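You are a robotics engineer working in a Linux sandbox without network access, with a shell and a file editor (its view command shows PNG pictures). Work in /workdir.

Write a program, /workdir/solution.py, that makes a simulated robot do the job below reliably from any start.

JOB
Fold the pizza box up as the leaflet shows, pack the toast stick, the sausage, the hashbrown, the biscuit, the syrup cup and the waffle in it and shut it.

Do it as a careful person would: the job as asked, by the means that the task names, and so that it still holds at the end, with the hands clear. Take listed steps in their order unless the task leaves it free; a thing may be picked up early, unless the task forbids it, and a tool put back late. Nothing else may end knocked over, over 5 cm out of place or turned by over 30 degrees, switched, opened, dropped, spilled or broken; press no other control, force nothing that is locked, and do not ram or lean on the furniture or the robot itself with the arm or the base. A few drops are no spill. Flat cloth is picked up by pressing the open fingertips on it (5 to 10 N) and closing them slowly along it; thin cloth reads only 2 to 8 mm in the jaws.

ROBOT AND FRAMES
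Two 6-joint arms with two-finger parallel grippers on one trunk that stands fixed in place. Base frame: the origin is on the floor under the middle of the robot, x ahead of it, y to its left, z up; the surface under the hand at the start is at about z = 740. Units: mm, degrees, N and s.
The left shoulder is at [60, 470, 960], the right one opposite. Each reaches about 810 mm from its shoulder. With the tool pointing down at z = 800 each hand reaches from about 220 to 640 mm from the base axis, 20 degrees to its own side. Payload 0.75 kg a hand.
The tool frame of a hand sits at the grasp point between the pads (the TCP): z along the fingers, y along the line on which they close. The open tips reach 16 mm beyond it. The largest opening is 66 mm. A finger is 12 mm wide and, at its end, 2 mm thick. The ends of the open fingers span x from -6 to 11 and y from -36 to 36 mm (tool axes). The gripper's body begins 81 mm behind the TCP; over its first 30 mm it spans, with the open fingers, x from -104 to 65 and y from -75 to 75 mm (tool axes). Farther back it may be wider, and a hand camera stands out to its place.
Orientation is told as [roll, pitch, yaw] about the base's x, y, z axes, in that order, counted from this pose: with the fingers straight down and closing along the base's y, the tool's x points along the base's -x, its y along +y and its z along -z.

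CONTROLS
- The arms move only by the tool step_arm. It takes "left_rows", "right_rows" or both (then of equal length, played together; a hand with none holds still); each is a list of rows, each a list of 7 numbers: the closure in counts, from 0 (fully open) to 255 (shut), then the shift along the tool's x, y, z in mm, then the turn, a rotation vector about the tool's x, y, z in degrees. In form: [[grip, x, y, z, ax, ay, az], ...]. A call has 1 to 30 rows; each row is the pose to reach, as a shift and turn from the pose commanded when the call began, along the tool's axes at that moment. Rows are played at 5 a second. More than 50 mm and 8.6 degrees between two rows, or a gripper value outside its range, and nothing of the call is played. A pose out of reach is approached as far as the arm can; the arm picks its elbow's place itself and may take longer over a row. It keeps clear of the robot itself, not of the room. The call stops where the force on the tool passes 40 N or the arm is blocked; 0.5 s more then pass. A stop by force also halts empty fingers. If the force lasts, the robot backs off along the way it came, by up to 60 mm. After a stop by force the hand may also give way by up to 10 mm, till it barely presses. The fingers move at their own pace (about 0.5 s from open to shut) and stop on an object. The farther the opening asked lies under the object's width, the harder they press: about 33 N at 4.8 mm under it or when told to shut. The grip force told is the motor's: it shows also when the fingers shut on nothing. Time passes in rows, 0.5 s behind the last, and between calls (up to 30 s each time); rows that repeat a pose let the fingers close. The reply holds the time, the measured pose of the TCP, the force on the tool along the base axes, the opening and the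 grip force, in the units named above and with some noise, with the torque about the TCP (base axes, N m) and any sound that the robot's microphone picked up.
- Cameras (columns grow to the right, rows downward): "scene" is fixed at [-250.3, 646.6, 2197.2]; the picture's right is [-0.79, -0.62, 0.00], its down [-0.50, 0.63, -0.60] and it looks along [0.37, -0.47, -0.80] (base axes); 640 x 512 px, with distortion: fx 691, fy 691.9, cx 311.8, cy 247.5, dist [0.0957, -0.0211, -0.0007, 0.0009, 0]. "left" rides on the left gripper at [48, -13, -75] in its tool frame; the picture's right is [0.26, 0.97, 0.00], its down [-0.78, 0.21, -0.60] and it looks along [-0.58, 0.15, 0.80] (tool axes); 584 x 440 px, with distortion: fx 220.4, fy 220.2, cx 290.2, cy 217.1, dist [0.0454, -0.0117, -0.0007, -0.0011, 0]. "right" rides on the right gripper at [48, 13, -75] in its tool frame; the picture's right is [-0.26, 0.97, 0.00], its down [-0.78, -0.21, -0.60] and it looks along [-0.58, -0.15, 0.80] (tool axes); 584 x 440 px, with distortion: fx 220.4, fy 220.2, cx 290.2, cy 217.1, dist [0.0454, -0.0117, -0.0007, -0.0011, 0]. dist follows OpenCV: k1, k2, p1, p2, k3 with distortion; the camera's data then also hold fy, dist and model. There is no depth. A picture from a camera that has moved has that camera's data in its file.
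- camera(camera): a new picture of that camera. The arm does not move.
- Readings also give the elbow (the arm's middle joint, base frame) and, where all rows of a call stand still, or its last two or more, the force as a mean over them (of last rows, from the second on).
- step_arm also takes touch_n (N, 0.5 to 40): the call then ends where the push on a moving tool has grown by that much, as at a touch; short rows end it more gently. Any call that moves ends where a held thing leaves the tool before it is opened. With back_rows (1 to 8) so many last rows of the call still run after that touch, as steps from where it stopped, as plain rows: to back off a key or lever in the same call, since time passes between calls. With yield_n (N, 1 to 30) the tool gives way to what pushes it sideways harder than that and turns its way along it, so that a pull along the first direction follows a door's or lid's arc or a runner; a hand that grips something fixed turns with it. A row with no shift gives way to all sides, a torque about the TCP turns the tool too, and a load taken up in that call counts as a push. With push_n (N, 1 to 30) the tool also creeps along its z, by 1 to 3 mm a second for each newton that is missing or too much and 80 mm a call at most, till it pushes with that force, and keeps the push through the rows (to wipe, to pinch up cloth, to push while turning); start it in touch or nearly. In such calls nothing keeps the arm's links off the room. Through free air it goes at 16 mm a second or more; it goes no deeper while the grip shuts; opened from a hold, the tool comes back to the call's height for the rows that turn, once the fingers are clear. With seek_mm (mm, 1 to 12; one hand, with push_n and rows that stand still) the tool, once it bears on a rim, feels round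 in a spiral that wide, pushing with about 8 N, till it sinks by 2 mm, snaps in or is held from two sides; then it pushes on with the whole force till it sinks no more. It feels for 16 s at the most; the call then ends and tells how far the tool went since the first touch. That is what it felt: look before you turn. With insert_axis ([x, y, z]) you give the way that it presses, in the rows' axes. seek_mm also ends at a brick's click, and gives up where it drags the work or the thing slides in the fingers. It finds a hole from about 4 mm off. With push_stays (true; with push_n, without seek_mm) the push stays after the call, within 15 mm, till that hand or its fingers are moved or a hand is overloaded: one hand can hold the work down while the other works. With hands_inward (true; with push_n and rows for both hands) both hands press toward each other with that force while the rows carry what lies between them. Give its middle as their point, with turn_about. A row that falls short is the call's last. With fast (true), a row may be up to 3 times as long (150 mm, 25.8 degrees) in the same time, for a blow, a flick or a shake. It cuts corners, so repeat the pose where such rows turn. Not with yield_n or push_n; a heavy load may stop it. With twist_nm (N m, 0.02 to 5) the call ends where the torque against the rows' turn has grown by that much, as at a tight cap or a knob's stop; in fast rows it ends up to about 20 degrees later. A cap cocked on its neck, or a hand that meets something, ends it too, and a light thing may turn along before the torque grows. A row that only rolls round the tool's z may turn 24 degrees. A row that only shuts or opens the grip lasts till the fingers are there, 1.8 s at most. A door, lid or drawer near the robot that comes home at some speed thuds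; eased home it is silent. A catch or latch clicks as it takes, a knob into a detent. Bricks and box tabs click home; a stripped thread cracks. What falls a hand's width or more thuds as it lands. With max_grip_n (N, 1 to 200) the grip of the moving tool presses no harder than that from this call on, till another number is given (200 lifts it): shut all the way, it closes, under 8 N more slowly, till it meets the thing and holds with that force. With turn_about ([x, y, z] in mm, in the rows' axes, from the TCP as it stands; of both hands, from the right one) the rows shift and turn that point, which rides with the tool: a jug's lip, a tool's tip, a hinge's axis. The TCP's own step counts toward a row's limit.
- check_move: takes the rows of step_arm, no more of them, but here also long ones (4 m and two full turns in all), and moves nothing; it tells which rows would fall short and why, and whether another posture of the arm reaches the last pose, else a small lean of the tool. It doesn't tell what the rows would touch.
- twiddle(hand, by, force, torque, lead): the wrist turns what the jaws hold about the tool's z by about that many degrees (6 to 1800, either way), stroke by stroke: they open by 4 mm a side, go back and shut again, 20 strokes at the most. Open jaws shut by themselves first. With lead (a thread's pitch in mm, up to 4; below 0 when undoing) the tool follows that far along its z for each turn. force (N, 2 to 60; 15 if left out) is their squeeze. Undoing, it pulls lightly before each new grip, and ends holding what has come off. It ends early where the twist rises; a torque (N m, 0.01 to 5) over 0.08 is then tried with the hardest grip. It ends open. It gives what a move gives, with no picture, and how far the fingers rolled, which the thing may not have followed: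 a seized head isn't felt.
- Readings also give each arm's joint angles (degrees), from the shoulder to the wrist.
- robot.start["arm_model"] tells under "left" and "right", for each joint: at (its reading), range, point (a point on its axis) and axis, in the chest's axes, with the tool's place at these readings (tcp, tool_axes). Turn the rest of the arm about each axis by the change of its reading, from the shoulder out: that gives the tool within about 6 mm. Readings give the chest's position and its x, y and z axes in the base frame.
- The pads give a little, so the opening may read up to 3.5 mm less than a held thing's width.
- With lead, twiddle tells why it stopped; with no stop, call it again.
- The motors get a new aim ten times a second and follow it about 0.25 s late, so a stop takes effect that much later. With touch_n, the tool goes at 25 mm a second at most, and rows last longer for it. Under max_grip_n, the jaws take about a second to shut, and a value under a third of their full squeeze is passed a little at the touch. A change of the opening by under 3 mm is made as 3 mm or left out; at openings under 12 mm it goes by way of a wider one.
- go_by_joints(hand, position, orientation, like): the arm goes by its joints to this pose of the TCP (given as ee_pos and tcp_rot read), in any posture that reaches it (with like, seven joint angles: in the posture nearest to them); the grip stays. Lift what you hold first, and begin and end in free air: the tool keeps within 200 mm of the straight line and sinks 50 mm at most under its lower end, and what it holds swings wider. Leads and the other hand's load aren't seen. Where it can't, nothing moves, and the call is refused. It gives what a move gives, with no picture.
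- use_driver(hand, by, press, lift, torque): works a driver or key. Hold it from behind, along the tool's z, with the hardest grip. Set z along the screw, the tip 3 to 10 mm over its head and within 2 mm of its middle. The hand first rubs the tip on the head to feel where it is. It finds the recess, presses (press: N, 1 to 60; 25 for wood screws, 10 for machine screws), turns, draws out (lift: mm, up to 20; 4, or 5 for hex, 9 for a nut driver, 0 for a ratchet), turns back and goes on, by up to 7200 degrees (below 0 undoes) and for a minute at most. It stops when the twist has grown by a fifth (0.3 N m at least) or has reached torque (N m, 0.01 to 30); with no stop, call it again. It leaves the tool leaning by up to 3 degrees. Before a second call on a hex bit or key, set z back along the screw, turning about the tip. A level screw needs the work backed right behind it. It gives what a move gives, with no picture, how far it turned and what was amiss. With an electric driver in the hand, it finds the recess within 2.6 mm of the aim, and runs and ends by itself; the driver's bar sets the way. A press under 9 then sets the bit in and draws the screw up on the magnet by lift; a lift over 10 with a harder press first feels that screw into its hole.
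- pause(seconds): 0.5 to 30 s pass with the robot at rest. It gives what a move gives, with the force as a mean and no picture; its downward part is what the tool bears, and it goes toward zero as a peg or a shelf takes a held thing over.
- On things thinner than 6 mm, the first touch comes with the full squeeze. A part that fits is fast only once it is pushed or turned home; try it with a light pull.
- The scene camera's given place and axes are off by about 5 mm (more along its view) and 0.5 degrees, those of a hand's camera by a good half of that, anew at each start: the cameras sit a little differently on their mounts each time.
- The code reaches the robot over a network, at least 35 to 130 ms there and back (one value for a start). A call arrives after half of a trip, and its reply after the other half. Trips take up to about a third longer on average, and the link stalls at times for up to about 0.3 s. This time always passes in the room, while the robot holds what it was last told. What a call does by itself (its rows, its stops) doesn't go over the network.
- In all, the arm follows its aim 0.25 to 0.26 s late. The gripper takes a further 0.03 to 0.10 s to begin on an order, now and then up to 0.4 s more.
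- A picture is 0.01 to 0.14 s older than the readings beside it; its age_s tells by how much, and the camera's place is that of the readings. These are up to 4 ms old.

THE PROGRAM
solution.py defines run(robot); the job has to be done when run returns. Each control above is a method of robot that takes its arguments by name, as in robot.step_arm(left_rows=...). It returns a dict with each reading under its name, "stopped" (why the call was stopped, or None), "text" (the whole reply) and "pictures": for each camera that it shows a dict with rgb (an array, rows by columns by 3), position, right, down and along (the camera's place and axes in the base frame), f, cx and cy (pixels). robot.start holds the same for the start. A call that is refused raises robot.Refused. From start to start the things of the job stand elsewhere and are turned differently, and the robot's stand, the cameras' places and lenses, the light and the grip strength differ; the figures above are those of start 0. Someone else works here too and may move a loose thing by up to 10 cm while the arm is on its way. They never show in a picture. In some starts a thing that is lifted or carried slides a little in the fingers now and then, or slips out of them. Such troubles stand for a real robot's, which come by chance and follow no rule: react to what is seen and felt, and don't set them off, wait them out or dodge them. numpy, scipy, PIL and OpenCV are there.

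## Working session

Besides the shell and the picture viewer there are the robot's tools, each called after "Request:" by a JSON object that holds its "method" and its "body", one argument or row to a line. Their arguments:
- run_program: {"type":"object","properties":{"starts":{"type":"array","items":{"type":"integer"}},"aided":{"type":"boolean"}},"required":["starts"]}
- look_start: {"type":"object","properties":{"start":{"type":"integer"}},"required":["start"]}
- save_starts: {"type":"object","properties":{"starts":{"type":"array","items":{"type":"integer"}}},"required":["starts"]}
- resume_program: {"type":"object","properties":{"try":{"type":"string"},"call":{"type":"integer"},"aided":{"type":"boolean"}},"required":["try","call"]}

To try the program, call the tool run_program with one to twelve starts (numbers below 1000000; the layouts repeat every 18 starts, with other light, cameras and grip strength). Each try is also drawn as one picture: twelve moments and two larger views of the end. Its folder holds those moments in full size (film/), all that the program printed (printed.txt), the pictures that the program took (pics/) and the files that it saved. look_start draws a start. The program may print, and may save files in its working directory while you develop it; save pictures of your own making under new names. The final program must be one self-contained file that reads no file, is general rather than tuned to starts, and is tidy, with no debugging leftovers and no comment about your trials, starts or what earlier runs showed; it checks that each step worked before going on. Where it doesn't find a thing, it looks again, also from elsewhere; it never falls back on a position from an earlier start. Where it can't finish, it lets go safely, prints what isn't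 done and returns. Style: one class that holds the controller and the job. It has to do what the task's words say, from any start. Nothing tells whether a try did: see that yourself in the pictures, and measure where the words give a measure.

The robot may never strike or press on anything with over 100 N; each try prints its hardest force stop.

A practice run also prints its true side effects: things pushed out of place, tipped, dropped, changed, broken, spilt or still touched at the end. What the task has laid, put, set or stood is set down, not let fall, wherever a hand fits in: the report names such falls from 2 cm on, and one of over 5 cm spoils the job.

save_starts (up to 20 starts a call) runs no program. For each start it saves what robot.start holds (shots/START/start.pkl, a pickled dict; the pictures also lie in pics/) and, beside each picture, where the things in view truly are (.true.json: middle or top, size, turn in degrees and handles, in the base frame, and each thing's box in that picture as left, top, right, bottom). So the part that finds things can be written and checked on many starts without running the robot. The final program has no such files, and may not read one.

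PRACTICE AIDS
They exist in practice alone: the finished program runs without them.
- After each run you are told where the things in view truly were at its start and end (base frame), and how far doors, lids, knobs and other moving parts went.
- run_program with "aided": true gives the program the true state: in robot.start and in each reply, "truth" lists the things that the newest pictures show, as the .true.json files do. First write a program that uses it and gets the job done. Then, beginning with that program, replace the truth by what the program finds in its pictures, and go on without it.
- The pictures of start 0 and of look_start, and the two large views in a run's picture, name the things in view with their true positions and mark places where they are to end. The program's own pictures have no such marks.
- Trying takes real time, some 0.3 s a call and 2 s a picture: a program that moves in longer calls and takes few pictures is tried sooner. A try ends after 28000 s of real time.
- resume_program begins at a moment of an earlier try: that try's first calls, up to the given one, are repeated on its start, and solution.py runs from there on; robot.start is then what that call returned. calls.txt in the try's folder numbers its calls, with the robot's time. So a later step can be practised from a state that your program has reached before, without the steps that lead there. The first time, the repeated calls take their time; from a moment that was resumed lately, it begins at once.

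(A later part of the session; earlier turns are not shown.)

```bash
cd /workdir; cat src/a_head.py src/b_motion.py
```

```text
"""Folds a flat pizza box blank, packs six foods into it and shuts it.

Units are mm, degrees and N. A hand's pose is that of its tip: the middle of the line
between the two fingertips. The box frame lies on the table under the middle of the box's
floor, with y toward the front wall, x toward the far side wall and z up.
"""
import re
from collections import namedtuple
from contextlib import suppress
from functools import partial
from itertools import product

import cv2
import numpy as np
from scipy.ndimage import map_coordinates
from scipy.spatial.transform import Rotation

X, Y, Z = np.eye(3)
HANDS = ("left", "right")
TABLE = 740.0

# The arms.
SHOULDER = {"left": np.array([60.0, 470.0, 960.0]), "right": np.array([60.0, -470.0, 960.0])}
MIRROR = {"left": np.array([-1, 1, 1, -1, 1, -1]), "right": np.ones(6)}
UPPER_ARM, FOREARM, HAND_LENGTH = np.array([60.0, 0.0, 300.0]), 300.0, 199.7
JOINT_LOW = np.array([-172, -100, 24, -172, -102, -172])
JOINT_HIGH = np.array([172, 67, 174, 172, 122, 172])
STIFFNESS = np.array([1.4, 5.0, 5.3, 1.4, 2.5, 0.25])  # N m per degree
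TIP = np.array([3.0, 0.0, 16.0])
DOWN = np.diag([-1.0, 1.0, -1.0])
OPEN = 66.0
TIP_THICKNESS, TIP_WIDTH = 2.3, 10.0
PIN = 15.0  # the force that pins the card to the table
HULL = np.array([(0, 40, -117, 38), (0, -40, -117, 38), (45, 0, -112, 30), (-80, 0, -115, 26), (0, 0, -50, 25),
                 (0, 0, -170, 45), (0, 0, -220, 50)])  # balls that cover a hand: middle from the tip, radius
STEEPEST = 46.0  # how far the hand leans with a fingertip on the table

PARKED = {"left": np.array([290.0, 470.0, 1000.0]), "right": np.array([190.0, -700.0, 1060.0])}
BEAM = 200.0  # no part of a hand may come nearer to the robot's frame than this x

# The map of the table.
MAP_CORNER, MAP_SIZE, MAP_STEP = np.array([0.0, -1100.0]), (1000, 1800), 5.0

# The blank: for each panel its parent, a point and the axis of its crease, and its outline.
CARD = 3.0
CARD_COLOUR = np.array([1.07, 1.0, 0.95])
PALE, WARM = 0.39, 0.5  # the log of red over blue is under the one on card and over the other on wood


def mirrored(half):
    return half + [(-x, y) for x, y in half[::-1]]


def blank_panels():
    panels = {
        "floor": (None, (0, 0), X, mirrored([(96.5, 101.5), (96.5, -101.5)])),
        "front": ("floor", (0, 101.5), X, mirrored([(97.8, 154.6), (97.8, 101.5)])),
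        "top": ("front", (0, 154.6), X, mirrored([(92.5, 161.4), (96.5, 154.6)])),
        "inner": ("top", (0, 161.4), X, mirrored(
            [(36, 211.5), (37.5, 214.3), (68.5, 214.3), (70, 211.5), (92.5, 211.5), (92.5, 161.4)])),
        "back": ("floor", (0, -101.5), -X, mirrored([(96.5, -101.5), (96.5, -157.2)])),
        "lid": ("back", (0, -157.2), -X, mirrored([(92, -157.2), (92, -346)])),
        "flap": ("lid", (0, -346), -X, mirrored([(87, -346), (75, -391)])),
    }
    for name, s in (("far", 1), ("near", -1)):
        parts = {
            name: ("floor", (96.5, 0), -s * Y, [(96.5, 98), (149.7, 98), (149.7, -98), (96.5, -98)]),
            name + " front ear": (name, (0, 98), X, [
                (99.7, 98), (99.7, 157), (138, 157), (148, 137.5), (148, 98)]),
            name + " back ear": (name, (0, -98), -X, [
                (148, -98), (148, -140), (138, -160.3), (99.7, -160.3), (99.7, -98)]),
            name + " wing": ("lid", (92, 0), -s * Y, [
                (92, -162), (104, -166), (120, -181.5), (136, -208), (136, -323), (92, -340.5)]),
        }
        for part, (parent, (x, y), axis, outline) in parts.items():
            panels[part] = (parent, (s * x, y), axis, [(s * a, b) for a, b in outline][::s])
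    return panels


PANELS = blank_panels()
SIDES = {"near": -1, "far": 1}
CREASES = [name for name in PANELS if name != "floor"]
SLOTS = [[(s * 35, 97.6), (s * 35, 92), (s * 71, 92), (s * 71, 97.6)][::s] for s in (1, -1)]

FLAT = 8.0  # a panel under this angle has no gap for a fingertip
HOLD = 15.0  # how long a crease is held bent so that it sets
# Panels that are stood up: length, wanted angle, least angle, and how far they are bent over for that.
STANDING = {"near": (53.2, 84, 76, 156), "far": (53.2, 84, 76, 156), "wing": (44, 96, 88, 163),
            "flap": (45, 60, 52, 108), "inner": (53.5, 75, 62, 150)}

# The board and the foods: size, radius of the corners, colour beside the table's wood, grain and gloss.
Thing = namedtuple("Thing", "size corner tint grain gloss")
THINGS = {
    "board": Thing((190, 300, 12), 0, (-0.03, -0.16, -0.48), 0.03, 0),
    "toast stick": Thing((99, 27, 20), 3, (-0.02, 0.3, 0.32), 0.09, 0),
    "sausage": Thing((85, 20, 20), 9, (0.19, -0.06, -0.45), 0.07, 1),
    "hashbrown": Thing((80, 48, 17), 14, (0.01, 0.33, 0.27), 0.04, 0),
    "biscuit": Thing((51, 51, 24), 25.5, (-0.12, -0.03, 0.46), 0.03, 0),
    "syrup cup": Thing((46, 46, 22), 23, (0.23, 0.5, 0.0), 0.06, 1),
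    "waffle": Thing((55, 55, 17), 2, (0.03, 0.25, 0.0), 0.14, 0),
}
SHEEN = np.array([0.05, 0.09, 0.03])  # how much colour a glossy thing loses in a hand's camera
# Where the foods go in the box, lengthwise along its y. This leaves room for the fingers, the wings and the flap.
PACKING = {"toast stick": (-52, -41), "sausage": (-12, -49), "hashbrown": (43, -51),
           "biscuit": (-53, 53), "syrup cup": (-6, 23), "waffle": (51, 40)}
CARRY = TABLE + 74  # the fingertips' height at which a food passes over the walls

# Where each quantity sits in the estimator's state.
JOINTS = {"left": slice(0, 6), "right": slice(6, 12)}
MOUNT = {"left": slice(12, 15), "right": slice(15, 18)}
SCENE, BOX, WOBBLE = slice(18, 24), slice(24, 27), slice(27, 33)
FOLD = {name: 33 + i for i, name in enumerate(CREASES)}
STATE_SIZE = 33 + len(CREASES)
LID = [FOLD["back"], FOLD["lid"]]
LID_POSES = [(0, 0), (30, 30), (52, 38), (75, 45), (88, 62), (88, 91)]  # the back wall's and the lid's folds, from flat to shut


Crease = namedtuple("Crease", "origin out sense tilt lean")
Fit = namedtuple("Fit", "state covariance right wrong")  # with the numbers of edge points that fit and that lie on wood
Transfer = namedtuple("Transfer", "cost name hand take put goal")  # take and put are grips: yaw, lean and roll


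class Failed(Exception):
    """A step of the job could not be done."""


def vec(*values):
    return np.array(values, float)


def unit(v):
    return v / (np.linalg.norm(v, axis=-1, keepdims=True) + 1e-12)


def turn(rotvec):
    """The rotation matrix of a rotation vector in degrees."""
    return cv2.Rodrigues(np.radians(np.asarray(rotvec, float)))[0]


def turn_of(matrix):
    return Rotation.from_matrix(matrix).as_rotvec(degrees=True)


def from_rpy(rpy):
    return Rotation.from_euler("xyz", rpy, degrees=True).as_matrix() @ DOWN


def to_rpy(matrix):
    return Rotation.from_matrix(matrix @ DOWN).as_euler("xyz", degrees=True)


def wrap(angle, period=360.0):
    return (angle + period / 2) % period - period / 2


def excess(value):
    return np.maximum(value, 0)


def lasting(angle, held=0.0):
    """The angle to which a crease springs back once it was bent that far for so many seconds."""
    return (0.66 - 0.1 * np.exp(-held / 8)) * (angle - 13.4)


def links(hand, q):
    """The elbow, the wrist, the tip, the tool's axes and the six joint axes."""
    q = q * MIRROR[hand]
    base = turn(Z * q[0])
    fore = base @ turn(Y * (q[1] + q[2]))
    rolled = fore @ turn(Z * q[3])
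    tool = rolled @ turn(Y * q[4]) @ turn(Z * q[5])
    elbow = SHOULDER[hand] + base @ turn(Y * q[1]) @ UPPER_ARM
    wrist = elbow + fore[:, 2] * FOREARM
    axes = np.array([Z, base[:, 1], base[:, 1], fore[:, 2], rolled[:, 1], tool[:, 2]])
    return elbow, wrist, wrist + tool @ (TIP + Z * HAND_LENGTH), tool, axes * MIRROR[hand][:, None]


def forward(hand, q):
    return links(hand, q)[2:4]


def hull(tip, tool):
    return tip + HULL[:, :3] @ tool.T


def arm_balls(hand, q, width):
    """Balls that cover the fingers, the hand and the forearm: their middles and radii."""
    elbow, wrist, tip, tool, _ = links(hand, q)
    fingers = [(0, s * (width + thickness) / 2, -depth, max(thickness / 2, 4.5))
               for depth, thickness in ((4, 4), (13, 7.5), (24, 12), (37, 17), (52, 23), (70, 26)) for s in (1, -1)]
    balls = np.vstack([fingers, HULL[HULL[:, 2] < -80]])
    return (np.vstack([tip + balls[:, :3] @ tool.T, np.linspace(wrist, elbow, 6)[1:]]),
            np.r_[balls[:, 3], np.full(5, 45)])


def outline_distance(places, size, corner):
    """How far places lie outside a rectangle with round corners about the origin; below zero inside it."""
    beyond = np.abs(places[..., :2]) - np.asarray(size)[..., :2] / 2 + np.asarray(corner)[..., None]
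    return np.linalg.norm(excess(beyond), axis=-1) + np.minimum(beyond.max(-1), 0) - corner


def clearance(middles, radii, solids):
    """The least gap between some balls and some slabs: (axes, middles, sizes, corner radii)."""
    axes, places, sizes, corners = solids
    local = np.einsum("bsi,sij->bsj", middles[:, None] - places, axes)
    aside, above = outline_distance(local, sizes, corners), np.abs(local[..., 2]) - sizes[:, 2] / 2
    return ((np.hypot(excess(aside), excess(above)) + np.minimum(np.maximum(aside, above), 0)).min(1) - radii).min()


def symmetry(name):
    """The least turn after which a thing looks the same."""
    (length, width, _), corner = THINGS[name][:2]
    return 180 if length != width else 90 if corner < width / 2 else 15


def inverse(hand, tip, tool, like=None):
    """Joint angles for a pose, the wrist's nearest to `like`; None beyond the arm's reach."""
    wrist = tip - tool @ (TIP + Z * HAND_LENGTH) - SHOULDER[hand]
    upper = np.linalg.norm(UPPER_ARM)
    cosine = (wrist @ wrist - upper ** 2 - FOREARM ** 2) / (2 * upper * FOREARM)
    if abs(cosine) > 1:
        return None
    bend = np.arccos(cosine)
    lean = (np.arctan2(np.hypot(*wrist[:2]), wrist[2])
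            - np.arctan2(FOREARM * np.sin(bend), upper + FOREARM * cosine))
    crook = np.arctan2(UPPER_ARM[0], UPPER_ARM[2])
    arm = np.degrees([np.arctan2(wrist[1], wrist[0]), lean - crook, bend + crook])
    m = (turn(Z * arm[0]) @ turn(Y * (arm[1] + arm[2]))).T @ tool
    roll, pitch, spin = np.degrees([np.arctan2(m[1, 2], m[0, 2]), np.arccos(np.clip(m[2, 2], -1, 1)),
                                    np.arctan2(m[2, 1], -m[2, 0])])
    ways = [np.r_[arm, roll, pitch, spin] * MIRROR[hand],
            np.r_[arm, wrap(roll + 180), -pitch, wrap(spin + 180)] * MIRROR[hand]]
    if like is None:
        return min(ways, key=lambda q: abs(q[3]))
    return min(ways, key=lambda q: np.abs(q - like)[3:].sum())


def pixels(picture, points):
    """Where points, given in the camera's axes, lie in its picture."""
    depth = np.maximum(points[..., 2], 1e-3)
    x, y = points[..., 0] / depth, points[..., 1] / depth
    r = np.minimum(x * x + y * y, 4)
    k1, k2, p1, p2, k3 = picture["dist"]
    gain = 1 + r * (k1 + r * (k2 + r * k3))
    return np.stack([picture["f"] * (x * gain + 2 * p1 * x * y + p2 * (r + 2 * x * x)) + picture["cx"],
                     picture["fy"] * (y * gain + p1 * (r + 2 * y * y) + 2 * p2 * x * y) + picture["cy"]], -1)


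def in_view(points):
    return np.hypot(points[..., 0], points[..., 1]) < 1.9 * points[..., 2]


def camera_axes(picture):
    return np.array([picture["right"], picture["down"], picture["along"]], float).T


def tinted(rgb, gains):
    return np.uint8(np.clip(rgb * np.float32(gains) + 0.5, 0, 255))


def sample(image, where):
    return map_coordinates(image, [where[..., 1], where[..., 0]], order=1, mode="nearest")


def depth_map(mask):
    """How far inside a mask of the table each place lies; below zero outside it."""
    inner, outer = (cv2.distanceTransform(np.uint8(m), cv2.DIST_L2, 5) for m in (mask, ~mask))
    return (inner - outer) * MAP_STEP


def on_map(image, places):
    return sample(image, ((places[..., :2] - MAP_CORNER) / MAP_STEP)[..., ::-1])


def family(name):
    """A panel and all that hang on it."""
    return [name] + [other for child in CREASES if PANELS[child][0] == name for other in family(child)]


def panel_poses(state):
    """For each panel, the rotation and shift from the flat blank to the base frame."""
    x, y, yaw = state[BOX]
    poses = {"floor": (turn(Z * yaw), vec(x, y, TABLE))}
    for name in CREASES:
        parent, (px, py), axis, _ = PANELS[name]
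        rotation, shift = poses[parent]
        pivot = vec(px, py, CARD / 2)
        folded = rotation @ turn(axis * state[FOLD[name]])
        poses[name] = (folded, shift + rotation @ pivot - folded @ pivot)
    return poses


def box_edges():
    """Points along the panels' edges: panel, place, direction, outward normal, and the fold that must be
    bent for a crease to show as an edge (-1 for a cut edge)."""
    names, places, ways, folds = [], [], [], []
    outlines = [(name, PANELS[name][3]) for name in PANELS] + [("floor", slot) for slot in SLOTS]
    for name, outline in outlines:
        for a, b in zip(outline, outline[1:] + outline[:1]):
            a, b = vec(*a, 0), vec(*b, 0)
            length = np.linalg.norm(b - a)
            if length < 9:
                continue
            way = (b - a) / length
            for s in np.linspace(3, length - 3, int(length / 5) + 1):
                beyond = a + way * s + np.cross(Z, way) * 1.0
                joined = [key for key, other in PANELS.items() if key != name
                          and cv2.pointPolygonTest(np.float32(other[3]), tuple(beyond[:2]), False) >= 0]
                if not joined or name in ("front", "top", "lid", *SIDES) and "ear" not in joined[0]:
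                    names.append(name)
                    places.append(a + way * s)
                    ways.append(way)
                    folds.append(FOLD[name if joined[0] == PANELS[name][0] else joined[0]] if joined else -1)
    return np.array(names), np.array(places), np.array(ways), np.cross(Z, ways), np.array(folds)


EDGE_PANEL, EDGE_PLACE, EDGE_WAY, EDGE_OUT, EDGE_FOLD = box_edges()


class PizzaBoxJob:
    """The arms' controller, the estimator of arms and box, and the job."""

    def __init__(self, robot):
        self.robot = robot
        self.reading = robot.start
        self.state = np.zeros(STATE_SIZE)
        spread = np.full(STATE_SIZE, 1e-3)
        for hand in HANDS:
            spread[JOINTS[hand]] = [0.7, 0.6, 0.6, 2.2, 2.2, 2.5]
            spread[MOUNT[hand]] = 0.35
        spread[SCENE] = [6, 6, 8, 0.5, 0.5, 0.5]
        self.covariance = np.diag(spread ** 2)
        self.camera_shift = {hand: np.zeros(3) for hand in HANDS}
        self.command = {}
        self.aim = {}
        self.trend = {hand: np.zeros(6) for hand in HANDS}
        self.trim = {hand: np.zeros(6) for hand in HANDS}
        self.effort = {hand: np.zeros(6) for hand in HANDS}
        self.width = {hand: OPEN for hand in HANDS}
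        self.force = {hand: np.zeros(3) for hand in HANDS}
        self.load = {hand: np.zeros(3) for hand in HANDS}
        self.squeeze = 200.0
        self.carrying = False
        self.clicks = 0
        self.room = self.support = None
        self.gains = {}  # for each camera, its white balance
        self.wood = {}  # for each camera, the colour of the table
        self.things = {}  # for the board and each food: x, y, the height it lies at, and its turn

    # ------------------------------------------------------------------ the arms

    def call(self, control, **arguments):
        reply = getattr(self.robot, control)(**arguments)
        if "left_ee_pos" in reply:
            self.reading = reply
        self.clicks += reply["text"].count("click")
        return reply

    def read_pose(self, hand):
        tool = from_rpy(self.reading[hand + "_tcp_rot"])
        return vec(*self.reading[hand + "_ee_pos"]) + tool @ TIP, tool

    def read_joints(self, hand):
        rough = np.delete(vec(*self.reading[hand + "_joint angles"]), 2)
        fine = inverse(hand, *self.read_pose(hand), like=rough)
        return rough if fine is None else fine

    def joints(self, hand):
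        """The true joint angles, as far as they are known."""
        return self.read_joints(hand) + self.state[JOINTS[hand]]

    def pose(self, hand):
        return forward(hand, self.joints(hand))

    def leeway(self, hand, q):
        """How far each joint is from its limits; below zero for a pose that is out of reach."""
        if q is None:
            return -np.ones(6)
        read = q - self.state[JOINTS[hand]]
        return np.minimum(read - JOINT_LOW, JOINT_HIGH - read)

    def reaches(self, hand, tip, tool, margin=4.0):
        return self.leeway(hand, inverse(hand, tip, tool)).min() > margin

    def order(self, hand, tip, tool):
        """Commands a pose outright; rows count from the commanded pose, which a stop leaves unknown for both hands."""
        self.command[hand] = tip, tool
        self.call("go_by_joints", hand=hand, position=list(map(float, tip - tool @ TIP)),
                  orientation=list(map(float, to_rpy(tool))))

    def anchor(self, hand):
        self.aim[hand], self.force[hand], self.effort[hand] = self.joints(hand), np.zeros(3), np.zeros(6)
        self.order(hand, *self.read_pose(hand))

    def motor_pose(self, hand, q, force, trend):
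        """The pose to command so that the soft joints, moving with that trend, are at q and exert the force."""
        elbow, wrist, tip, _, axes = links(hand, q)
        reach = np.hypot(*(wrist - SHOULDER[hand])[:2])
        sag = vec(0, 0.0024 * reach, 0.37, 0, 0, 0)
        friction = vec(0.15, 0.15 + 0.0014 * reach, 0.48, 0.2, 0.27, 0.17)
        pivots = np.array([SHOULDER[hand]] * 2 + [elbow] + [wrist] * 3)
        torque = np.cross(axes, tip - pivots) @ force / 1000
        lead = friction * trend - sag + torque / STIFFNESS + self.trim[hand] + self.effort[hand]
        return forward(hand, q - self.state[JOINTS[hand]] + lead)

    def play(self, tracks, trend=None):
        """Plays, for each hand, a list of (joint angles, opening, force), one entry a row.

        The lead that overcomes the joints' friction is taken back at the end: a joint that rests has none.
        """
        count = max(len(track) for track in tracks.values()) + 2
        poses = {}
        for hand, track in tracks.items():
            poses[hand] = []
            for k, (q, width, force) in enumerate(track + track[-1:] * (count - len(track))):
                if k < len(track):
                    self.trend[hand] = np.clip((q - self.aim[hand]) / 0.04, -1, 1) if trend is None else trend
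                self.aim[hand], self.width[hand], self.force[hand] = q, width, force
                poses[hand].append((*self.motor_pose(hand, q, force, self.trend[hand] * (k <= len(track))), width))
        rows = [{hand: poses[hand][i] for hand in tracks} for i in range(count)]
        while rows:
            batch, last = [], self.command
            while rows and len(batch) < 30:
                now = rows[0]
                parts = 1 + int(max(max(np.linalg.norm(now[h][0] - last[h][0]) / 47,
                                        np.linalg.norm(turn_of(last[h][1].T @ now[h][1])) / 8.4) for h in tracks))
                last = {h: (*self.between(last[h], now[h], 1 / parts), now[h][2]) for h in tracks}
                if any(np.linalg.norm(turn_of(self.command[h][1].T @ last[h][1])) > 150 for h in tracks):
                    break
                batch.append(last)
                rows = rows[parts == 1:]
            rows = batch[self.send(batch):] + rows

    def send(self, batch):
        """Sends one call's rows; tells how many of them were played."""
        arguments = {}
        for hand in batch[0]:
            tip, tool = self.command[hand]
            arguments[hand + "_rows"] = [
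                [float(np.clip(255 * (1 - width / OPEN), 0, 255)),
                 *map(float, (p - r @ TIP - tip + tool @ TIP) @ tool), *map(float, turn_of(tool.T @ r))]
                for p, r, width in (row[hand] for row in batch)]
        reply = self.call("step_arm", max_grip_n=self.squeeze, **arguments)
        stop, played = reply["stopped"] or "", len(batch)
        if "left the tool" in stop and not self.carrying:
            played = int(re.search(r"row (\d+)", stop).group(1))
        elif stop or "out of reach" in reply["text"]:
            for hand in HANDS:
                self.anchor(hand)
            raise Failed("the arm stopped short: " + (stop or "out of reach"))
        self.command.update({hand: pose[:2] for hand, pose in batch[played - 1].items()})
        if stop:
            for hand in HANDS:
                self.order(hand, *self.command[hand])
        return played

    @staticmethod
    def between(a, b, share):
        return a[0] + (b[0] - a[0]) * share, a[1] @ turn(turn_of(a[1].T @ b[1]) * share)

    def track(self, hand, waypoints, speed, start=None, least=1):
        """Rows along straight lines through waypoints: (tip, tool[, opening[, force]])."""
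        q, width, force = start or (self.aim[hand], self.width[hand], self.force[hand])
        here = forward(hand, q)
        rows = []
        for tip, tool, *rest in waypoints:
            new_width = rest[0] if rest and rest[0] is not None else width
            new_force = rest[1] if len(rest) > 1 else np.zeros(3)
            count = max(least, int(np.ceil(max(np.linalg.norm(tip - here[0]) / speed,
                                               np.linalg.norm(turn_of(here[1].T @ tool)) / 7.5))))
            for k in range(1, count + 1):
                q = inverse(hand, *self.between(here, (tip, tool), k / count), like=q)
                if self.leeway(hand, q).min() < 0:
                    raise Failed(f"the {hand} hand can't reach {np.round(tip)}")
                rows.append((q, width + (new_width - width) * k / count, force + (new_force - force) * k / count))
            here, width, force = (tip, tool), new_width, new_force
        return rows

    def move(self, hand, *waypoints, speed=35.0):
        self.play({hand: self.track(hand, waypoints, speed)})

    def settle(self, hand, tolerance=1.2, tries=4):
        """In free air, trims the command till the tip rests where it was aimed."""
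        for _ in range(tries):
            if np.linalg.norm(self.pose(hand)[0] - forward(hand, self.aim[hand])[0]) < tolerance:
                break
            error = self.aim[hand] - self.joints(hand)
            away = np.abs(error) > [0.05, 0.07, 0.08, 0.2, 0.15, 0.3]
            onward = away & (np.sign(error) * self.trend[hand] > 0.9)
            self.trim[hand] = np.clip(self.trim[hand] + error * np.where(onward, 0.9, 0.4 * away), -0.7, 0.7)
            self.play({hand: [(self.aim[hand], self.width[hand], self.force[hand])]}, np.sign(error) * away)

    def strive(self, hand):
        """Under a load, asks more of the joints that have given way; tells how far off the tip is."""
        limit = vec(3.5, 1.5, 1.2, 1.5, 1.0, 2.0)
        self.effort[hand] = np.clip(self.effort[hand] + 0.9 * (self.aim[hand] - self.joints(hand)), -limit, limit)
        return np.linalg.norm(self.pose(hand)[0] - forward(hand, self.aim[hand])[0])

    def grip(self, hand, width, rows=1):
        self.play({hand: [(self.aim[hand], width, self.force[hand])] * rows})

    def strain(self, hand, poses, alone=False):
        """How awkward a series of poses is for the arm: near its limits, with the wrist straight, or close to the
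        robot's frame or the other hand, which is parked for work done alone."""
        q, cost, other = None, 0.0, HANDS[hand == "left"]
        other = hull(*((PARKED[other], DOWN) if alone else self.pose(other)))
        for tip, tool, *_ in poses:
            q = inverse(hand, tip, tool, like=q)
            room = self.leeway(hand, q)
            if room.min() < 4:
                return np.inf
            balls = hull(tip, tool)
            gap = (np.linalg.norm(balls[:, None] - other, axis=2) - HULL[:, 3] - HULL[:, 3:]).min()
            cost = max(cost, excess(20 - room).sum() + 2 * excess(20 - abs(q[4])) + 2 * excess(20 - gap)
                       + excess(BEAM - (balls[:, 0] - HULL[:, 3]).min()))
        return cost + abs(inverse(hand, *poses[0][:2])[5] - self.aim[hand][5]) / 60

    def crossing(self, hand, start, goal, height, arch):
        """Joint angles from one posture to another, with the tip at least that high and in an arch above that."""
        way = [forward(hand, start + (goal - start) * k / 20) for k in range(21)]
        count = 1 + int(arch / 25 + 20 * max(
            max(np.linalg.norm(b[0] - a[0]) / 42, np.linalg.norm(turn_of(a[1].T @ b[1])) / 7.5) for a, b in zip(way, way[1:])))
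        path = []
        for share in np.linspace(0, 1, count + 1)[1:-1]:
            q = start + (goal - start) * share
            _, wrist, place, axes, _ = links(hand, q)
            lift = excess(height - place[2]) + arch * np.sqrt(np.sin(np.pi * share))
            radial = (wrist - SHOULDER[hand]) * [1, 1, 0]
            reach = np.sqrt(excess(max(np.linalg.norm(wrist - SHOULDER[hand]), 575) ** 2
                                   - (wrist[2] + lift - SHOULDER[hand][2]) ** 2))
            lifted = inverse(hand, place + Z * lift - unit(radial) * excess(np.linalg.norm(radial) - reach), axes, like=q)
            path.append(lifted if self.leeway(hand, lifted).min() > 0 else q)
        return path + [goal]

    def travel(self, hand, tip, tool, width=None, height=TABLE + 110):
        """Goes up to a height, over by the joints (in an arch where the lid is in the way) and straight down to a pose."""
        here, axes = forward(hand, self.aim[hand])
        self.effort[hand] = np.zeros(6)
        width = self.width[hand] if width is None else width
        rows = self.track(hand, [(here + Z * max(height - here[2], 0), axes)], 45) if here[2] < height - 5 else []
        start, opening = (rows[-1][0] if rows else self.aim[hand]), self.width[hand]
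        above = tip + Z * max(height - tip[2], 0)
        goal = inverse(hand, above, tool)
        if self.leeway(hand, goal).min() < 0:
            raise Failed(f"the {hand} hand can't reach {np.round(tip)}")
        lid = self.solids(family("lid"))
        path = max((self.crossing(hand, start, goal, min(height, above[2]), arch)
                    for arch in ((0, 70, 140, 210) if self.state[FOLD["back"]] > 15 else (0,))),
                   key=lambda path: round(min(25, *(clearance(*arm_balls(hand, q, OPEN), lid) for q in path)) / 4))
        rows += [(q, opening + (width - opening) * (k + 1) / len(path), np.zeros(3)) for k, q in enumerate(path)]
        self.play({hand: rows + self.track(hand, [(tip, tool, width)], 30, start=rows[-1])})

    def regulate(self, hand, force, most=9.0):
        """Trims what is asked of the joints toward that force on the world; tells how much push is missing."""
        miss = vec(*self.reading[hand + "_contact_force"]) + force
        miss[:2] -= np.clip(miss[:2], -1.5, 1.5)
        self.force[hand] = self.force[hand] + np.clip(miss * [0.5, 0.5, 0.8], -most, most)
        return -miss[2]

    def bear(self, hand, waypoints, force, speed=7.0, rows=14):
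        """Goes through waypoints while the fingertips bear on the card, in the end with that force."""
        track = self.track(hand, waypoints, speed)
        rise = (force - self.load[hand]) / len(track)
        for k in range(0, len(track), rows):
            part = track[k:k + rows]
            self.play({hand: [(q, width, self.force[hand] + rise * (i + 1)) for i, (q, width, _) in enumerate(part)]})
            self.load[hand] = self.load[hand] + rise * len(part)
            self.regulate(hand, self.load[hand], 4.0)

    def press(self, hand, pose, push):
        """Comes down to a pose and presses till the force is there."""
        self.load[hand] = -Z * push
        track = self.track(hand, [pose], 6)
        self.play({hand: track + [(*track[-1][:2], -Z * push * share) for share in (0, 0.5, 1)]})
        for _ in range(6):
            if abs(self.regulate(hand, -Z * push)) < 3.5:
                return
            self.grip(hand, self.width[hand])
        raise Failed(f"the {hand} hand finds nothing to press on")
```

```bash
cd /workdir; cat src/c_vision.py src/c_wplace.py
```

```text
    # ------------------------------------------------------------------ seeing

    def shoot(self, name):
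        """A new picture, with the joint angles and the mount of the camera that took it."""
        picture = dict(self.call("camera", camera=name)["pictures"][name], name=name)
        picture["rgb"] = tinted(picture["rgb"], self.gains.get(name, 1))
        if name in HANDS:
            tip, tool = self.read_pose(name)
            picture["joints"] = self.read_joints(name)
            picture["mount"] = ((picture["position"] - tip) @ tool, tool.T @ camera_axes(picture))
            picture["opening"] = self.reading[name + "_width"]
        return picture

    def camera_pose(self, picture, state=None):
        """The camera's true place and axes."""
        state = self.state if state is None else state
        name = picture["name"]
        if name == "scene":
            return picture["position"] + state[SCENE][:3], turn(state[SCENE][3:]) @ camera_axes(picture)
        tip, tool = forward(name, picture["joints"] + state[JOINTS[name]])
        tool = turn(state[WOBBLE][3:]) @ tool @ turn(state[MOUNT[name]])
        place, axes = picture["mount"]
        return tip + state[WOBBLE][:3] + tool @ (place + self.camera_shift[name]), tool @ axes

    def project(self, picture, points, state=None):
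        place, axes = self.camera_pose(picture, state)
        return pixels(picture, (points - place) @ axes)

    def sight_fingers(self, pictures):
        """Finds how a hand's camera sits, from the edges of the open fingers in its pictures."""
        lines = []
        for s in (-1, 1):
            lines += [((2.5, 33 * s, 0), (-3.5, 33 * s, 0), Z), ((-5.6, 33 * s, -4.7), (-9.6, 33 * s, -57.7), -X),
                      ((6.05, 37.6 * s, -4.7), (10.9, 46.9 * s, -27.7), Y * s)]
        points = np.concatenate([np.linspace(a, b, 8) for a, b, _ in lines])
        ways = np.repeat([unit(vec(*b) - vec(*a)) for a, b, _ in lines], 8, 0)
        outs = np.repeat([out for _, _, out in lines], 8, 0)
        first = pictures[0]
        red = np.mean([cv2.GaussianBlur(p["rgb"][..., 0].astype(np.float32), (0, 0), 0.7) for p in pictures], 0)
        place, axes = first["mount"]
        shift = vec(0, 0, -1.7)

        def seen(offset, at=points):
            return pixels(first, (at - place - offset) @ axes)

        for span in (18, 10, 5, 3):
            spot = seen(shift)
            normal = unit(seen(shift, points + ways) - spot)[:, ::-1] * [-1, 1]
            normal *= np.sign(((seen(shift, points + outs) - spot) * normal).sum(1))[:, None]
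            steps = np.arange(-span - 2, span + 2.01, 0.25)
            line = sample(red, spot[:, None] + steps[:, None] * normal[:, None])
            rise = (line[:, 12:-4] - line[:, 4:-12]) / (line[:, :-16] + 30)
            found = rise.max(1) > 0.25
            target = spot + steps[8:-8][rise.argmax(1), None] * normal
            for _ in range(5):
                miss = ((target - seen(shift)) * normal).sum(1)
                slope = np.stack([((seen(shift + d) - seen(shift)) * normal).sum(1) for d in np.eye(3)], 1)
                weight = found / (1 + (miss / max(0.5, span / 5)) ** 2)
                shift = shift + np.linalg.solve(slope.T @ (slope * weight[:, None]) + np.eye(3) / 50,
                                                slope.T @ (weight * miss) - shift / 50)
        self.camera_shift[first["name"]] = shift

    def learn_colours(self, pictures):
        """Balances a camera's white on the card, in these pictures too, and notes the colour of the table's wood."""
        name = pictures[0]["name"]
        card = np.concatenate([p["rgb"][self.silhouette(p, self.state, PANELS) > 0] for p in pictures]).astype(float)
        card = card[(card.min(1) > 70) & (card.max(1) < 250) & (card[:, 0] < 1.6 * card[:, 2])]
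        if len(card) < 500:
            raise Failed(f"the {name} camera doesn't see the box")
        gains = CARD_COLOUR * np.median(card[:, 1:2] / card, 0)
        self.gains[name] = self.gains.get(name, 1) * gains
        for picture in pictures:
            picture["rgb"] = tinted(picture["rgb"], gains)
        colours = np.array([self.colours(picture["rgb"], 1.5) for picture in pictures])
        wooden = (colours[..., 0] > 0.25) & (colours[..., 1] > 0.3) & (colours[..., 2] > np.log(50))
        self.wood[name] = np.median(colours[wooden], 0)

    def calibrate(self, pictures):
        """Learns how a hand and its camera sit, from views of the box."""
        self.sight_fingers(pictures)
        self.learn_colours(pictures)
        good = 0
        for picture in pictures:
            with suppress(Failed):
                self.observe(picture)
                good += 1
        if good < 3:
            raise Failed(f"the {pictures[0]['name']} hand's camera doesn't see the box")

    def top_view(self, picture, height, corner, size, scale):
        """The picture as seen from straight above at that height; rows run along x, columns along y."""
        x, y = np.meshgrid(*(corner[i] + np.arange(0, size[i], scale) for i in (0, 1)), indexing="ij")
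        place, axes = self.camera_pose(picture)
        points = (np.stack([x, y, np.full_like(x, height)], -1) - place) @ axes
        spot = pixels(picture, points).astype(np.float32)
        spot[np.hypot(points[..., 0], points[..., 1]) > 1.8 * points[..., 2]] = -9
        return cv2.remap(picture["rgb"], spot[..., 0], spot[..., 1], cv2.INTER_LINEAR)

    def find_blank(self, picture):
        """Finds the flat blank anywhere on the table; tells how well it matches, from 0 to 1."""
        corner, scale, half = vec(-250, -1150), 5.0, 72
        view = self.top_view(picture, TABLE + CARD, corner, (1400, 2100), scale).astype(np.float32)
        warmth = np.log((view[..., 0] + 8) / (view[..., 2] + 8))
        card = ((warmth < 0.42) & (view[..., 2] > 85)).astype(np.float32)
        wood = ((warmth > 0.55) & (view[..., 0] > 60)).astype(np.float32)
        middle = vec(0, -90, 0)
        best = (-1,)
        for yaw in range(-180, 180, 3):
            shape = np.zeros((2 * half + 1,) * 2, np.uint8)
            for *_, outline in PANELS.values():
                points = (np.c_[outline, np.zeros(len(outline))] - middle) @ turn(Z * yaw).T / scale + half
                cv2.fillPoly(shape, [np.round(points[:, 1::-1]).astype(np.int32)], 1)
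            rim = cv2.dilate(shape, np.ones((7, 7))) - shape
            score = cv2.matchTemplate(card - wood, np.float32(shape / shape.sum() - 0.5 * rim / rim.sum()),
                                      cv2.TM_CCORR) / 1.5
            row, column = np.unravel_index(score.argmax(), score.shape)
            best = max(best, (score.max(), yaw, row, column))
        score, yaw, row, column = best
        self.state[BOX] = [*(corner + (vec(row, column) + half) * scale - (turn(Z * yaw) @ middle)[:2]), yaw]
        self.forget(BOX, [15, 15, 3])
        return score

    def map_table(self, pictures):
        """Maps how far each place lies from the table's rim and from the things that stand on it."""
        views = [self.top_view(picture, TABLE, MAP_CORNER, MAP_SIZE, MAP_STEP) for picture in pictures]
        blank = np.zeros(views[0].shape[:2], np.uint8)
        for *_, outline in PANELS.values():
            corners = np.array([self.at(x, y, 0)[:2] for x, y in outline])
            cv2.fillPoly(blank, [np.int32((corners - MAP_CORNER)[:, ::-1] / MAP_STEP + 0.5)], 1)
        around = cv2.dilate(blank, np.ones((21, 21))) > blank
        table = cv2.dilate(blank, np.ones((5, 5)))
        for view in views:
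            red, green, blue = cv2.split(cv2.GaussianBlur(view.astype(np.float32), (0, 0), 0.7) + 8)
            hue, warm = np.log(red / green), np.log(red / blue) > PALE
            table |= (warm & (red > 0.6 * np.median(red[around & warm]))
                      & (np.abs(hue - np.median(hue[around & warm])) < 0.17))
        parts = cv2.connectedComponents(cv2.morphologyEx(table, cv2.MORPH_OPEN, np.ones((7, 7))))[1]
        table = parts == np.median(parts[blank > 0])
        unseen = cv2.dilate(np.uint8(~views[0].any(-1)), np.ones((5, 5))) > 0
        free = table | unseen & (depth_map(table) > -70)
        free[:int(np.median(table[:, blank.any(0)].argmax(0))) + 6] = True
        self.room, self.support = depth_map(free), depth_map(table)

    def forget(self, where, spread):
        """Widens the doubt about a part of the state."""
        index = np.atleast_1d(np.arange(STATE_SIZE)[where])
        self.covariance[index, index] += np.square(spread)

    def assume(self, name, angle, spread):
        """Takes a fold to be at an angle, whatever was thought of it."""
        self.covariance[FOLD[name], :] = self.covariance[:, FOLD[name]] = 0
        self.state[FOLD[name]] = angle
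        self.forget(FOLD[name], spread)

    def edge_points(self, state, local):
        poses = panel_poses(state)
        points = np.zeros_like(local)
        for name, (rotation, shift) in poses.items():
            mine = EDGE_PANEL == name
            points[mine] = local[mine] @ rotation.T + shift
        return points

    def hidden(self, eye, points, state):
        """Which of the box's edge points don't show: on a flat crease, or behind a food or another panel."""
        covered = (EDGE_FOLD >= 0) & (state[EDGE_FOLD] < 60)
        for name, pose in self.things.items():
            if name in PACKING:
                size, corner = THINGS[name][:2]
                for height in (pose[2] + 3, pose[2] + size[2]):
                    share = (height - eye[2]) / (points[:, 2] - eye[2])
                    hit = (eye + (points - eye) * share[:, None] - pose[:3]) @ turn(Z * pose[3])
                    covered |= (share > 0) & (share < 1.05) & (outline_distance(hit, size, corner) < 8)
        for name, (rotation, shift) in panel_poses(state).items():
            a, b = (eye - shift) @ rotation - Z * CARD / 2, (points - shift) @ rotation - Z * CARD / 2
            crosses = (a[2] * b[:, 2] < 0) & (np.abs(b[:, 2]) > CARD / 2 + 0.5) & (EDGE_PANEL != name)
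            outline = np.float32(PANELS[name][3])
            for i in np.flatnonzero(crosses & ~covered):
                hit = a + (b[i] - a) * a[2] / (a[2] - b[i, 2])
                covered[i] = cv2.pointPolygonTest(outline, (hit[0], hit[1]), True) > -3
        return covered

    @staticmethod
    def tints(picture):
        """The picture's blue, in which card is bright, and its warmth, in which wood is."""
        rgb = cv2.GaussianBlur(picture["rgb"].astype(np.float32), (0, 0), 0.7)
        return rgb[..., 2], np.log((rgb[..., 0] + 8) / (rgb[..., 2] + 8))

    def search(self, picture, panels, step):
        """The state with the box moved, by some steps of that many mm, to where its outline best parts card from wood."""
        blue, warmth = self.tints(picture)
        card, wood = (warmth < PALE) & (blue > 55), warmth > WARM
        eye, axes = self.camera_pose(picture)
        points = self.edge_points(self.state, EDGE_PLACE + Z * CARD / 2)
        out = self.edge_points(self.state, EDGE_PLACE + Z * CARD / 2 + EDGE_OUT) - points
        pick = np.flatnonzero(~self.hidden(eye, points, self.state) & np.isin(EDGE_PANEL, panels))[::2]
        ray = unit(points - eye)
        out = unit(out - ray * (out * ray).sum(1, keepdims=True))
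        margin = (0.7 * step + 2 * np.linalg.norm(points - eye, axis=1) / picture["f"])[:, None]
        steps = np.arange(-10, 11)
        shifts = np.stack(np.meshgrid(steps, steps, [0]), -1).reshape(-1, 1, 3)
        middle, best = self.at(0, 0, 0), (-np.inf,)
        for yaw in np.arange(-8, 9) * 0.35 * step:
            spots = []
            for side in (-1, 1):
                moved = ((points + side * margin * out)[pick] - middle) @ turn(Z * yaw).T + middle + shifts * step
                ahead = (moved - eye) @ axes
                spot = np.round(pixels(picture, ahead)).astype(int)
                inside = np.all((spot >= 0) & (spot < card.shape[::-1]), -1) & in_view(ahead)
                spots.append((spot[..., 1] * inside, spot[..., 0] * inside))
            score = ((card[spots[0]] & wood[spots[1]]).sum(1) - 0.5 * (wood[spots[0]] & inside).sum(1)
                     - 0.5 * np.linalg.norm(shifts[:, 0], axis=1) - 1.5 * abs(yaw) / step)
            best = max(best, (score.max(), *shifts[score.argmax(), 0, :2] * step, yaw))
        state = self.state.copy()
        state[BOX] += best[1:]
        return state

    def silhouette(self, picture, state, panels):
        """The part of the picture that these panels cover, less a narrow rim."""
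        eye, axes = self.camera_pose(picture, state)
        poses, mask = panel_poses(state), np.zeros(picture["rgb"].shape[:2], np.uint8)
        for name in panels:
            corners, (rotation, shift) = np.array(PANELS[name][3]), poses[name]
            rim = np.concatenate(np.linspace(corners, np.roll(corners, -1, 0), 12, axis=1))
            ahead = (rim @ rotation[:, :2].T + shift - eye) @ axes
            if in_view(ahead).sum() > 2:
                cv2.fillPoly(mask, [np.int32(pixels(picture, ahead[in_view(ahead)]) + 0.5)], 1)
        return np.float32(cv2.erode(mask, np.ones((5, 5))))

    def fit_edges(self, picture, state, prior, panels):
        """Fits the state, from a guess, to the cut edges of these panels."""
        blue, warmth = self.tints(picture)
        trust = np.linalg.inv(self.covariance)
        loose = np.diag(self.covariance) > 1e-4
        for limit in (24, 14, 8, 5, 3, 3):
            eye, axes = self.camera_pose(picture, state)
            floor = self.edge_points(state, EDGE_PLACE)
            up = self.edge_points(state, EDGE_PLACE + Z) - floor
            local = EDGE_PLACE + np.outer(((eye - floor) * up).sum(1) > 0, Z * CARD)

            def seen(state, at=local):
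                return self.project(picture, self.edge_points(state, at), state)

            spot = seen(state)
            normal = unit(seen(state, local + EDGE_WAY) - spot)[:, ::-1] * [-1, 1]
            normal *= np.sign(((seen(state, local + EDGE_OUT) - spot) * normal).sum(1))[:, None]
            slope = np.zeros((len(spot), STATE_SIZE))
            slope[:, loose] = np.stack([((seen(state + d) - spot) * normal).sum(1) / 0.01
                                        for d in np.eye(STATE_SIZE)[loose] * 0.01], 1)
            points = self.edge_points(state, local)
            visible = (np.isin(EDGE_PANEL, panels) & in_view((points - eye) @ axes) & ~self.hidden(eye, points, state)
                       & np.all((spot > 4) & (spot < vec(*blue.shape[::-1]) - 5), 1))
            doubt = np.sqrt(np.einsum("ij,jk,ik->i", slope, self.covariance, slope))
            span = np.minimum(limit, 3 + 3 * doubt)[:, None]
            steps = np.arange(-limit - 4, limit + 4.01, 0.5)
            where = spot[:, None] + steps[:, None] * normal[:, None]
            b, w = sample(blue, where), sample(warmth, where)
            steps = steps[8:-8]
            fall = b[:, 6:-10] - b[:, 10:-6]
            card_ends = (w[:, 2:-14] < PALE) & (b[:, 2:-14] > 55) & (np.maximum(w[:, 13:-3], w[:, 16:]) > w[:, 2:-14] + 0.25)
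            score = fall * card_ends * (np.abs(steps) <= span) * (1 - 0.3 * (steps / span) ** 2)
            k, i = score[:, 1:-1].argmax(1) + 1, np.arange(len(spot))
            before, peak, after = fall[i, k - 1], fall[i, k], fall[i, k + 1]
            usable = visible & (score[i, k] > 12) & (peak >= before) & (peak >= after)
            miss = steps[k] + 0.25 * (before - after) / np.minimum(before - 2 * peak + after, -1e-6)
            step = np.zeros(STATE_SIZE)
            for round_ in range(6):
                noise = max(0.5, limit / (3 + 1.5 * round_))
                weight = usable * 0.2 / noise ** 2 / (1 + ((miss - slope @ step) / noise) ** 2) ** 2
                posterior = np.linalg.inv(slope.T @ (slope * weight[:, None]) + trust)
                step = posterior @ (slope.T @ (weight * miss) - trust @ (state - prior))
            state = state + step
        wrong = (visible & (w[:, :6].min(1) > WARM) & (b[:, :6].min(1) > 15)
                 & (sample(self.silhouette(picture, state, panels), where[:, 2]) > 0.5))
        return Fit(state, (posterior + posterior.T) / 2, (usable & (np.abs(miss - slope @ step) < 1.2)).sum(), wrong.sum())

    def observe(self, picture, least=16):
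        """Corrects the state by a picture of the box, trying several guesses where the doubt is wide."""
        self.state[WOBBLE] = 0
        self.covariance[WOBBLE, :] = self.covariance[:, WOBBLE] = 0
        self.forget(WOBBLE, [0.7, 0.7, 0.7, 0.2, 0.2, 0.2])
        for index in FOLD.values():  # a standing panel may have crept
            self.covariance[index, index] = max(self.covariance[index, index], 5 * (self.state[index] > 20))
        doubt = np.sqrt(np.diag(self.covariance))
        unsure = [name for name in CREASES if doubt[FOLD[name]] > 10]
        panels = [name for name in PANELS if not any(name in family(other) for other in unsure)]
        guesses = [self.state] + [self.search(picture, panels, step)
                                  for step, least in ((3.5, 1), (11.0, 10)) if doubt[BOX][2] > least]

        def best_of(fits):
            return max(fits, key=lambda fit: fit.right - fit.wrong)

        best = best_of(self.fit_edges(picture, guess, self.state, panels) for guess in guesses)
        for name in unsure:
            panels += [name] + [other for other in family(name) if other not in unsure]
            folds, angles = (LID, LID_POSES) if name == "lid" else ([FOLD[name]], [[0], [35], [65], [90]])
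            guesses = np.tile([best.state, self.state], (len(angles) + 1, 1, 1))
            guesses[1:, :, folds] = np.array(angles)[:, None]
            best = best_of(self.fit_edges(picture, guess, prior, panels) for guess, prior in guesses)
        self.seen(picture, best)
        if best.right < least + 3 * best.wrong:
            raise Failed("the box isn't where it was")
        self.state, self.covariance = best.state, best.covariance

    # ------------------------------------------------------------------ the box's frame

    def at(self, x, y, z):
        """A point of the box's frame in the base frame."""
        return turn(Z * self.state[BOX][2]) @ vec(x, y, z) + vec(*self.state[BOX][:2], TABLE)

    def way(self, x, y, z):
        return turn(Z * self.state[BOX][2]) @ vec(x, y, z)

    def local(self, point):
        return (point - self.at(0, 0, 0)) @ turn(Z * self.state[BOX][2])

    def tool(self, along, closing):
        """Tool axes with the fingers along one direction of the box's frame, closing along another."""
        z = unit(self.way(*along))
        x = unit(np.cross(self.way(*closing), z))
        return np.array([x, np.cross(z, x), z]).T

    # ------------------------------------------------------------------ finding the box and moving it

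    def look(self, camera="right", least=16):
        self.observe(self.shoot(camera), least)

    def angle(self, name):
        """A fold's angle, the inner wall's with that of the wall's top; 0 while it is in doubt."""
        share = np.isin(np.arange(STATE_SIZE), [FOLD[name], FOLD["top" if name == "inner" else name]]) * 1.0
        return share @ self.state * (share @ self.covariance @ share < 7 ** 2)

    def disturb(self, name, angle):
        """Notes that a panel is being worked on, and should end at about that angle."""
        self.state[FOLD[name]] = angle
        self.forget(FOLD[name], 15)
        if name == "inner":
            self.state[[FOLD["top"], FOLD[name]]] = angle / 2
        self.forget(BOX, [8, 8, 3])
        for other in CREASES:
            self.forget(FOLD[other], 3 * (self.state[FOLD[other]] > 20) * (name in family(other)))

    def park(self, hand):
        if np.linalg.norm(self.pose(hand)[0] - PARKED[hand]) > 30:
            self.travel(hand, PARKED[hand], DOWN, OPEN)

    def view(self, point, heading):
        """Brings the right hand near a point of the box's frame, with its camera turned about that way."""
        tip = self.at(*point)
        radial = (tip - SHOULDER["right"]) * [1, 1, 0]
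        tip += X * excess(BEAM + 115 - tip[0]) - unit(radial) * excess(np.linalg.norm(radial) - 520)
        tools = (turn(Z * (self.state[BOX][2] + heading + extra)) @ DOWN for extra in (0, 20, -20, 40, -40))
        tool = next((tool for tool in tools if self.reaches("right", tip, tool, 6)), DOWN)
        self.travel("right", tip, tool, OPEN)

    def relocate(self):
        """Finds the box anew. The right hand's camera has the first look while the lid lies flat."""
        flat = self.state[FOLD["back"]] < 15
        self.park("left")
        self.forget(BOX, [40, 40, 12])
        for camera in ("right", "scene")[::1 if flat else -1]:
            if camera == "scene":
                self.park("right")
            else:
                self.view((10, -80, 210 if flat else 260), 0)
            with suppress(Failed):
                return self.look(camera, least=55)
        raise Failed("the box can't be found")

    def best_place(self, costs, bother):
        """Among poses of the box, the one at which one of these ways of doing a step costs least.

        A cost is a function of `spot`, which tells where a point of the box lies in each pose; moving the box
        at all costs `bother`.
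        Returns the pose, the side wall by which to move the box there, and the best way's index.
        """
        walls = [side for side in SIDES if self.angle(side) > 66]
        steps = np.arange(-20, 21) * 12.0
        moves = np.stack(np.meshgrid(steps, steps, np.arange(-10, 11) * 6.0 if walls else [0.0]), -1).reshape(-1, 3)
        moving = moves.any(1)

        def spot(x, y, share=1.0):
            poses = self.state[BOX] + moves * share
            cos, sin = np.cos(np.radians(poses[:, 2])), np.sin(np.radians(poses[:, 2]))
            return poses[:, :2] + np.stack([cos * x - sin * y, sin * x + cos * y], -1)

        edges = self.local(self.edge_points(self.state, EDGE_PLACE))
        front, standing = max(edges[:, 1].max(), 104) + 2, edges[edges[:, 2] > 15][::6, :2]
        rim = np.concatenate([np.linspace(a, b, 8) for s in (1, -1) for a, b in (
            ((0, front), (s * 95, front)), ((s * 95, front), (s * 150, min(front - 45, 150))),
            ((s * 150, min(front - 45, 150)), (s * 150, -100)), ((s * 150, -100), (s * 136, -325)),
            ((s * 136, -325), (s * 40, -395)))])
        room, *midway = (np.min([on_map(self.room, spot(*point, share)) for point in rim], 0)
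                         for share in (1, 0.35, 0.7))
        tightest = np.min([room, *midway], 0)
        total = (3 * moving * excess(18 - room) + 30 * excess(min(room[~moving][0] - 3, 8) - tightest)
                 + 3 * excess(60 - np.minimum(*(on_map(self.support, spot(0, y)) for y in (0, -160))))
                 + excess(110 - np.min([spot(*point)[:, 0] for point in rim[::4]], 0))
                 + 3 * excess(BEAM - 15 - np.min([spot(*point)[:, 0] for point in [(0, 0), *standing]], 0))
                 + 1.5 * excess(np.abs(wrap(self.state[BOX][2] + moves[:, 2] + 8)) - 52)
                 + bother * moving + 0.04 * np.linalg.norm(moves * [1, 1, 3], axis=1))
        handles = np.array([self.upright_cost(spot(SIDES[side] * 99, -30), 90) + self.upright_cost(
            spot(SIDES[side] * 99, -30, 0), 90) for side in walls] or [0 * total])
        ways = np.array([cost(spot) for cost in costs])
        total += handles.min(0) * moving + ways.min(0)
        best = total.argmin()
        self.log("place", moves[best], round(total[best]), round(ways[:, best].min()), "now", round(total[~moving][0]), "room", round(room[best]))
        return self.state[BOX] + moves[best], walls and walls[handles[:, best].argmin()], ways[:, best].argmin()

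    @staticmethod
    def upright_cost(places, span):
        """The cost of working at these places with the right hand upright, when it is that wide."""
        reach = np.linalg.norm(places - SHOULDER["right"][:2], axis=-1)
        return 2 * (excess(BEAM + span - places[:, 0]) + excess(reach - 555) + excess(250 - reach))

    def crease_cost(self, name, along, spot):
        """The cost of raising a panel there. The arm is stiffest across its own plane, and a push
        within that plane changes the force on the pin."""
        _, point, axis, _ = PANELS[name]
        origin, axis, out = point + np.abs(axis[:2]) * along, axis[:2], np.cross(Z, axis)[:2]
        radial = spot(*origin) - SHOULDER["right"][:2]
        reach = np.linalg.norm(radial, axis=1)
        cosine = np.clip((radial * (spot(*origin + out) - spot(*origin))).sum(1) / reach, -1, 1)
        angle = np.degrees(np.arccos(cosine))
        margin = np.minimum(
            np.interp(angle, [0, 15, 30, 45, 105, 120, 135, 180], [450, 490, 525, 535, 500, 450, 410, 395]) - reach,
            reach - np.interp(angle, [0, 30, 60, 120, 180], [320, 260, 220, 230, 300]))
        nearest = np.min([spot(*origin + out * a + axis * b)[:, 0] for a, b in (
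            (105, 30), (105, -30), (25, 110), (25, -110), (-150, 60), (-150, -60))], 0)
        return (22000 * np.abs(cosine) / reach + 2 * excess(20 - margin) + 2 * excess(BEAM + 5 - nearest)
                + 3 * excess(20 - on_map(self.support, spot(*origin + out * 60))))

    def make_room(self, *costs):
        """Slides the box to where one of these ways of doing a step is easiest; tells which."""
        for count in range(4):
            goal, wall, way = self.best_place(costs, 16 + 14 * count)
            if count == 3 or np.array_equal(goal, self.state[BOX]):
                return way
            if wall:
                self.shift(wall, goal)
            else:
                self.drag(goal)
            self.relocate()

    def drag(self, goal):
        """Presses both fingertips on the middle of the flat blank and slides it to a place."""
        way = vec(*(goal - self.state[BOX])[:2], 0)
        start, tool = self.at(0, -85, CARD), self.tool(-Z, Y)
        self.travel("right", start + Z * 10, tool, OPEN)
        self.press("right", (start, tool, OPEN), 7)
        before = self.pose("right")[0]
        self.bear("right", [(start + way * 1.15, tool, OPEN)], unit(way) * 2.5 - Z * 7, speed=8, rows=7)
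        self.state[BOX][:2] += 0.87 * (self.pose("right")[0] - before)[:2]
        self.move("right", (self.pose("right")[0] + Z * 10, tool), speed=5)

    def shift(self, side, goal):
        """Takes a side wall between the fingers and slides the box to a pose."""
        start = self.state[BOX].copy()

        def pose(place, height, sense, width):
            axes = turn(Z * place[2])
            return (vec(*place[:2], TABLE + height) + axes @ vec(SIDES[side] * 99, -30, 0),
                    axes @ turn(Z * 90 * sense) @ DOWN, width)

        sense = min((1, -1), key=lambda sense: self.strain("right", [pose(p, 28, sense, 0) for p in (start, goal)]))
        self.travel("right", *pose(start, 28, sense, 50))
        self.squeeze = 200.0
        self.grip("right", 0, rows=2)
        if not 0.8 < self.opening() < 5:
            self.disturb(side, 60)
            raise Failed("the side wall isn't between the fingers")
        before = self.pose("right")
        count = 1 + int(abs(goal[2] - start[2]) / 4)
        self.move("right", *[pose(start + (goal - start) * k / count, 29, sense, 0) for k in range(1, count + 1)],
                  speed=16)
        after = self.pose("right")
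        yaw = turn_of(after[1] @ before[1].T)[2]
        self.state[BOX] = [*(after[0] + turn(Z * yaw) @ (self.at(0, 0, 0) - before[0]))[:2], start[2] + yaw]
        self.grip("right", 50, rows=2)
```

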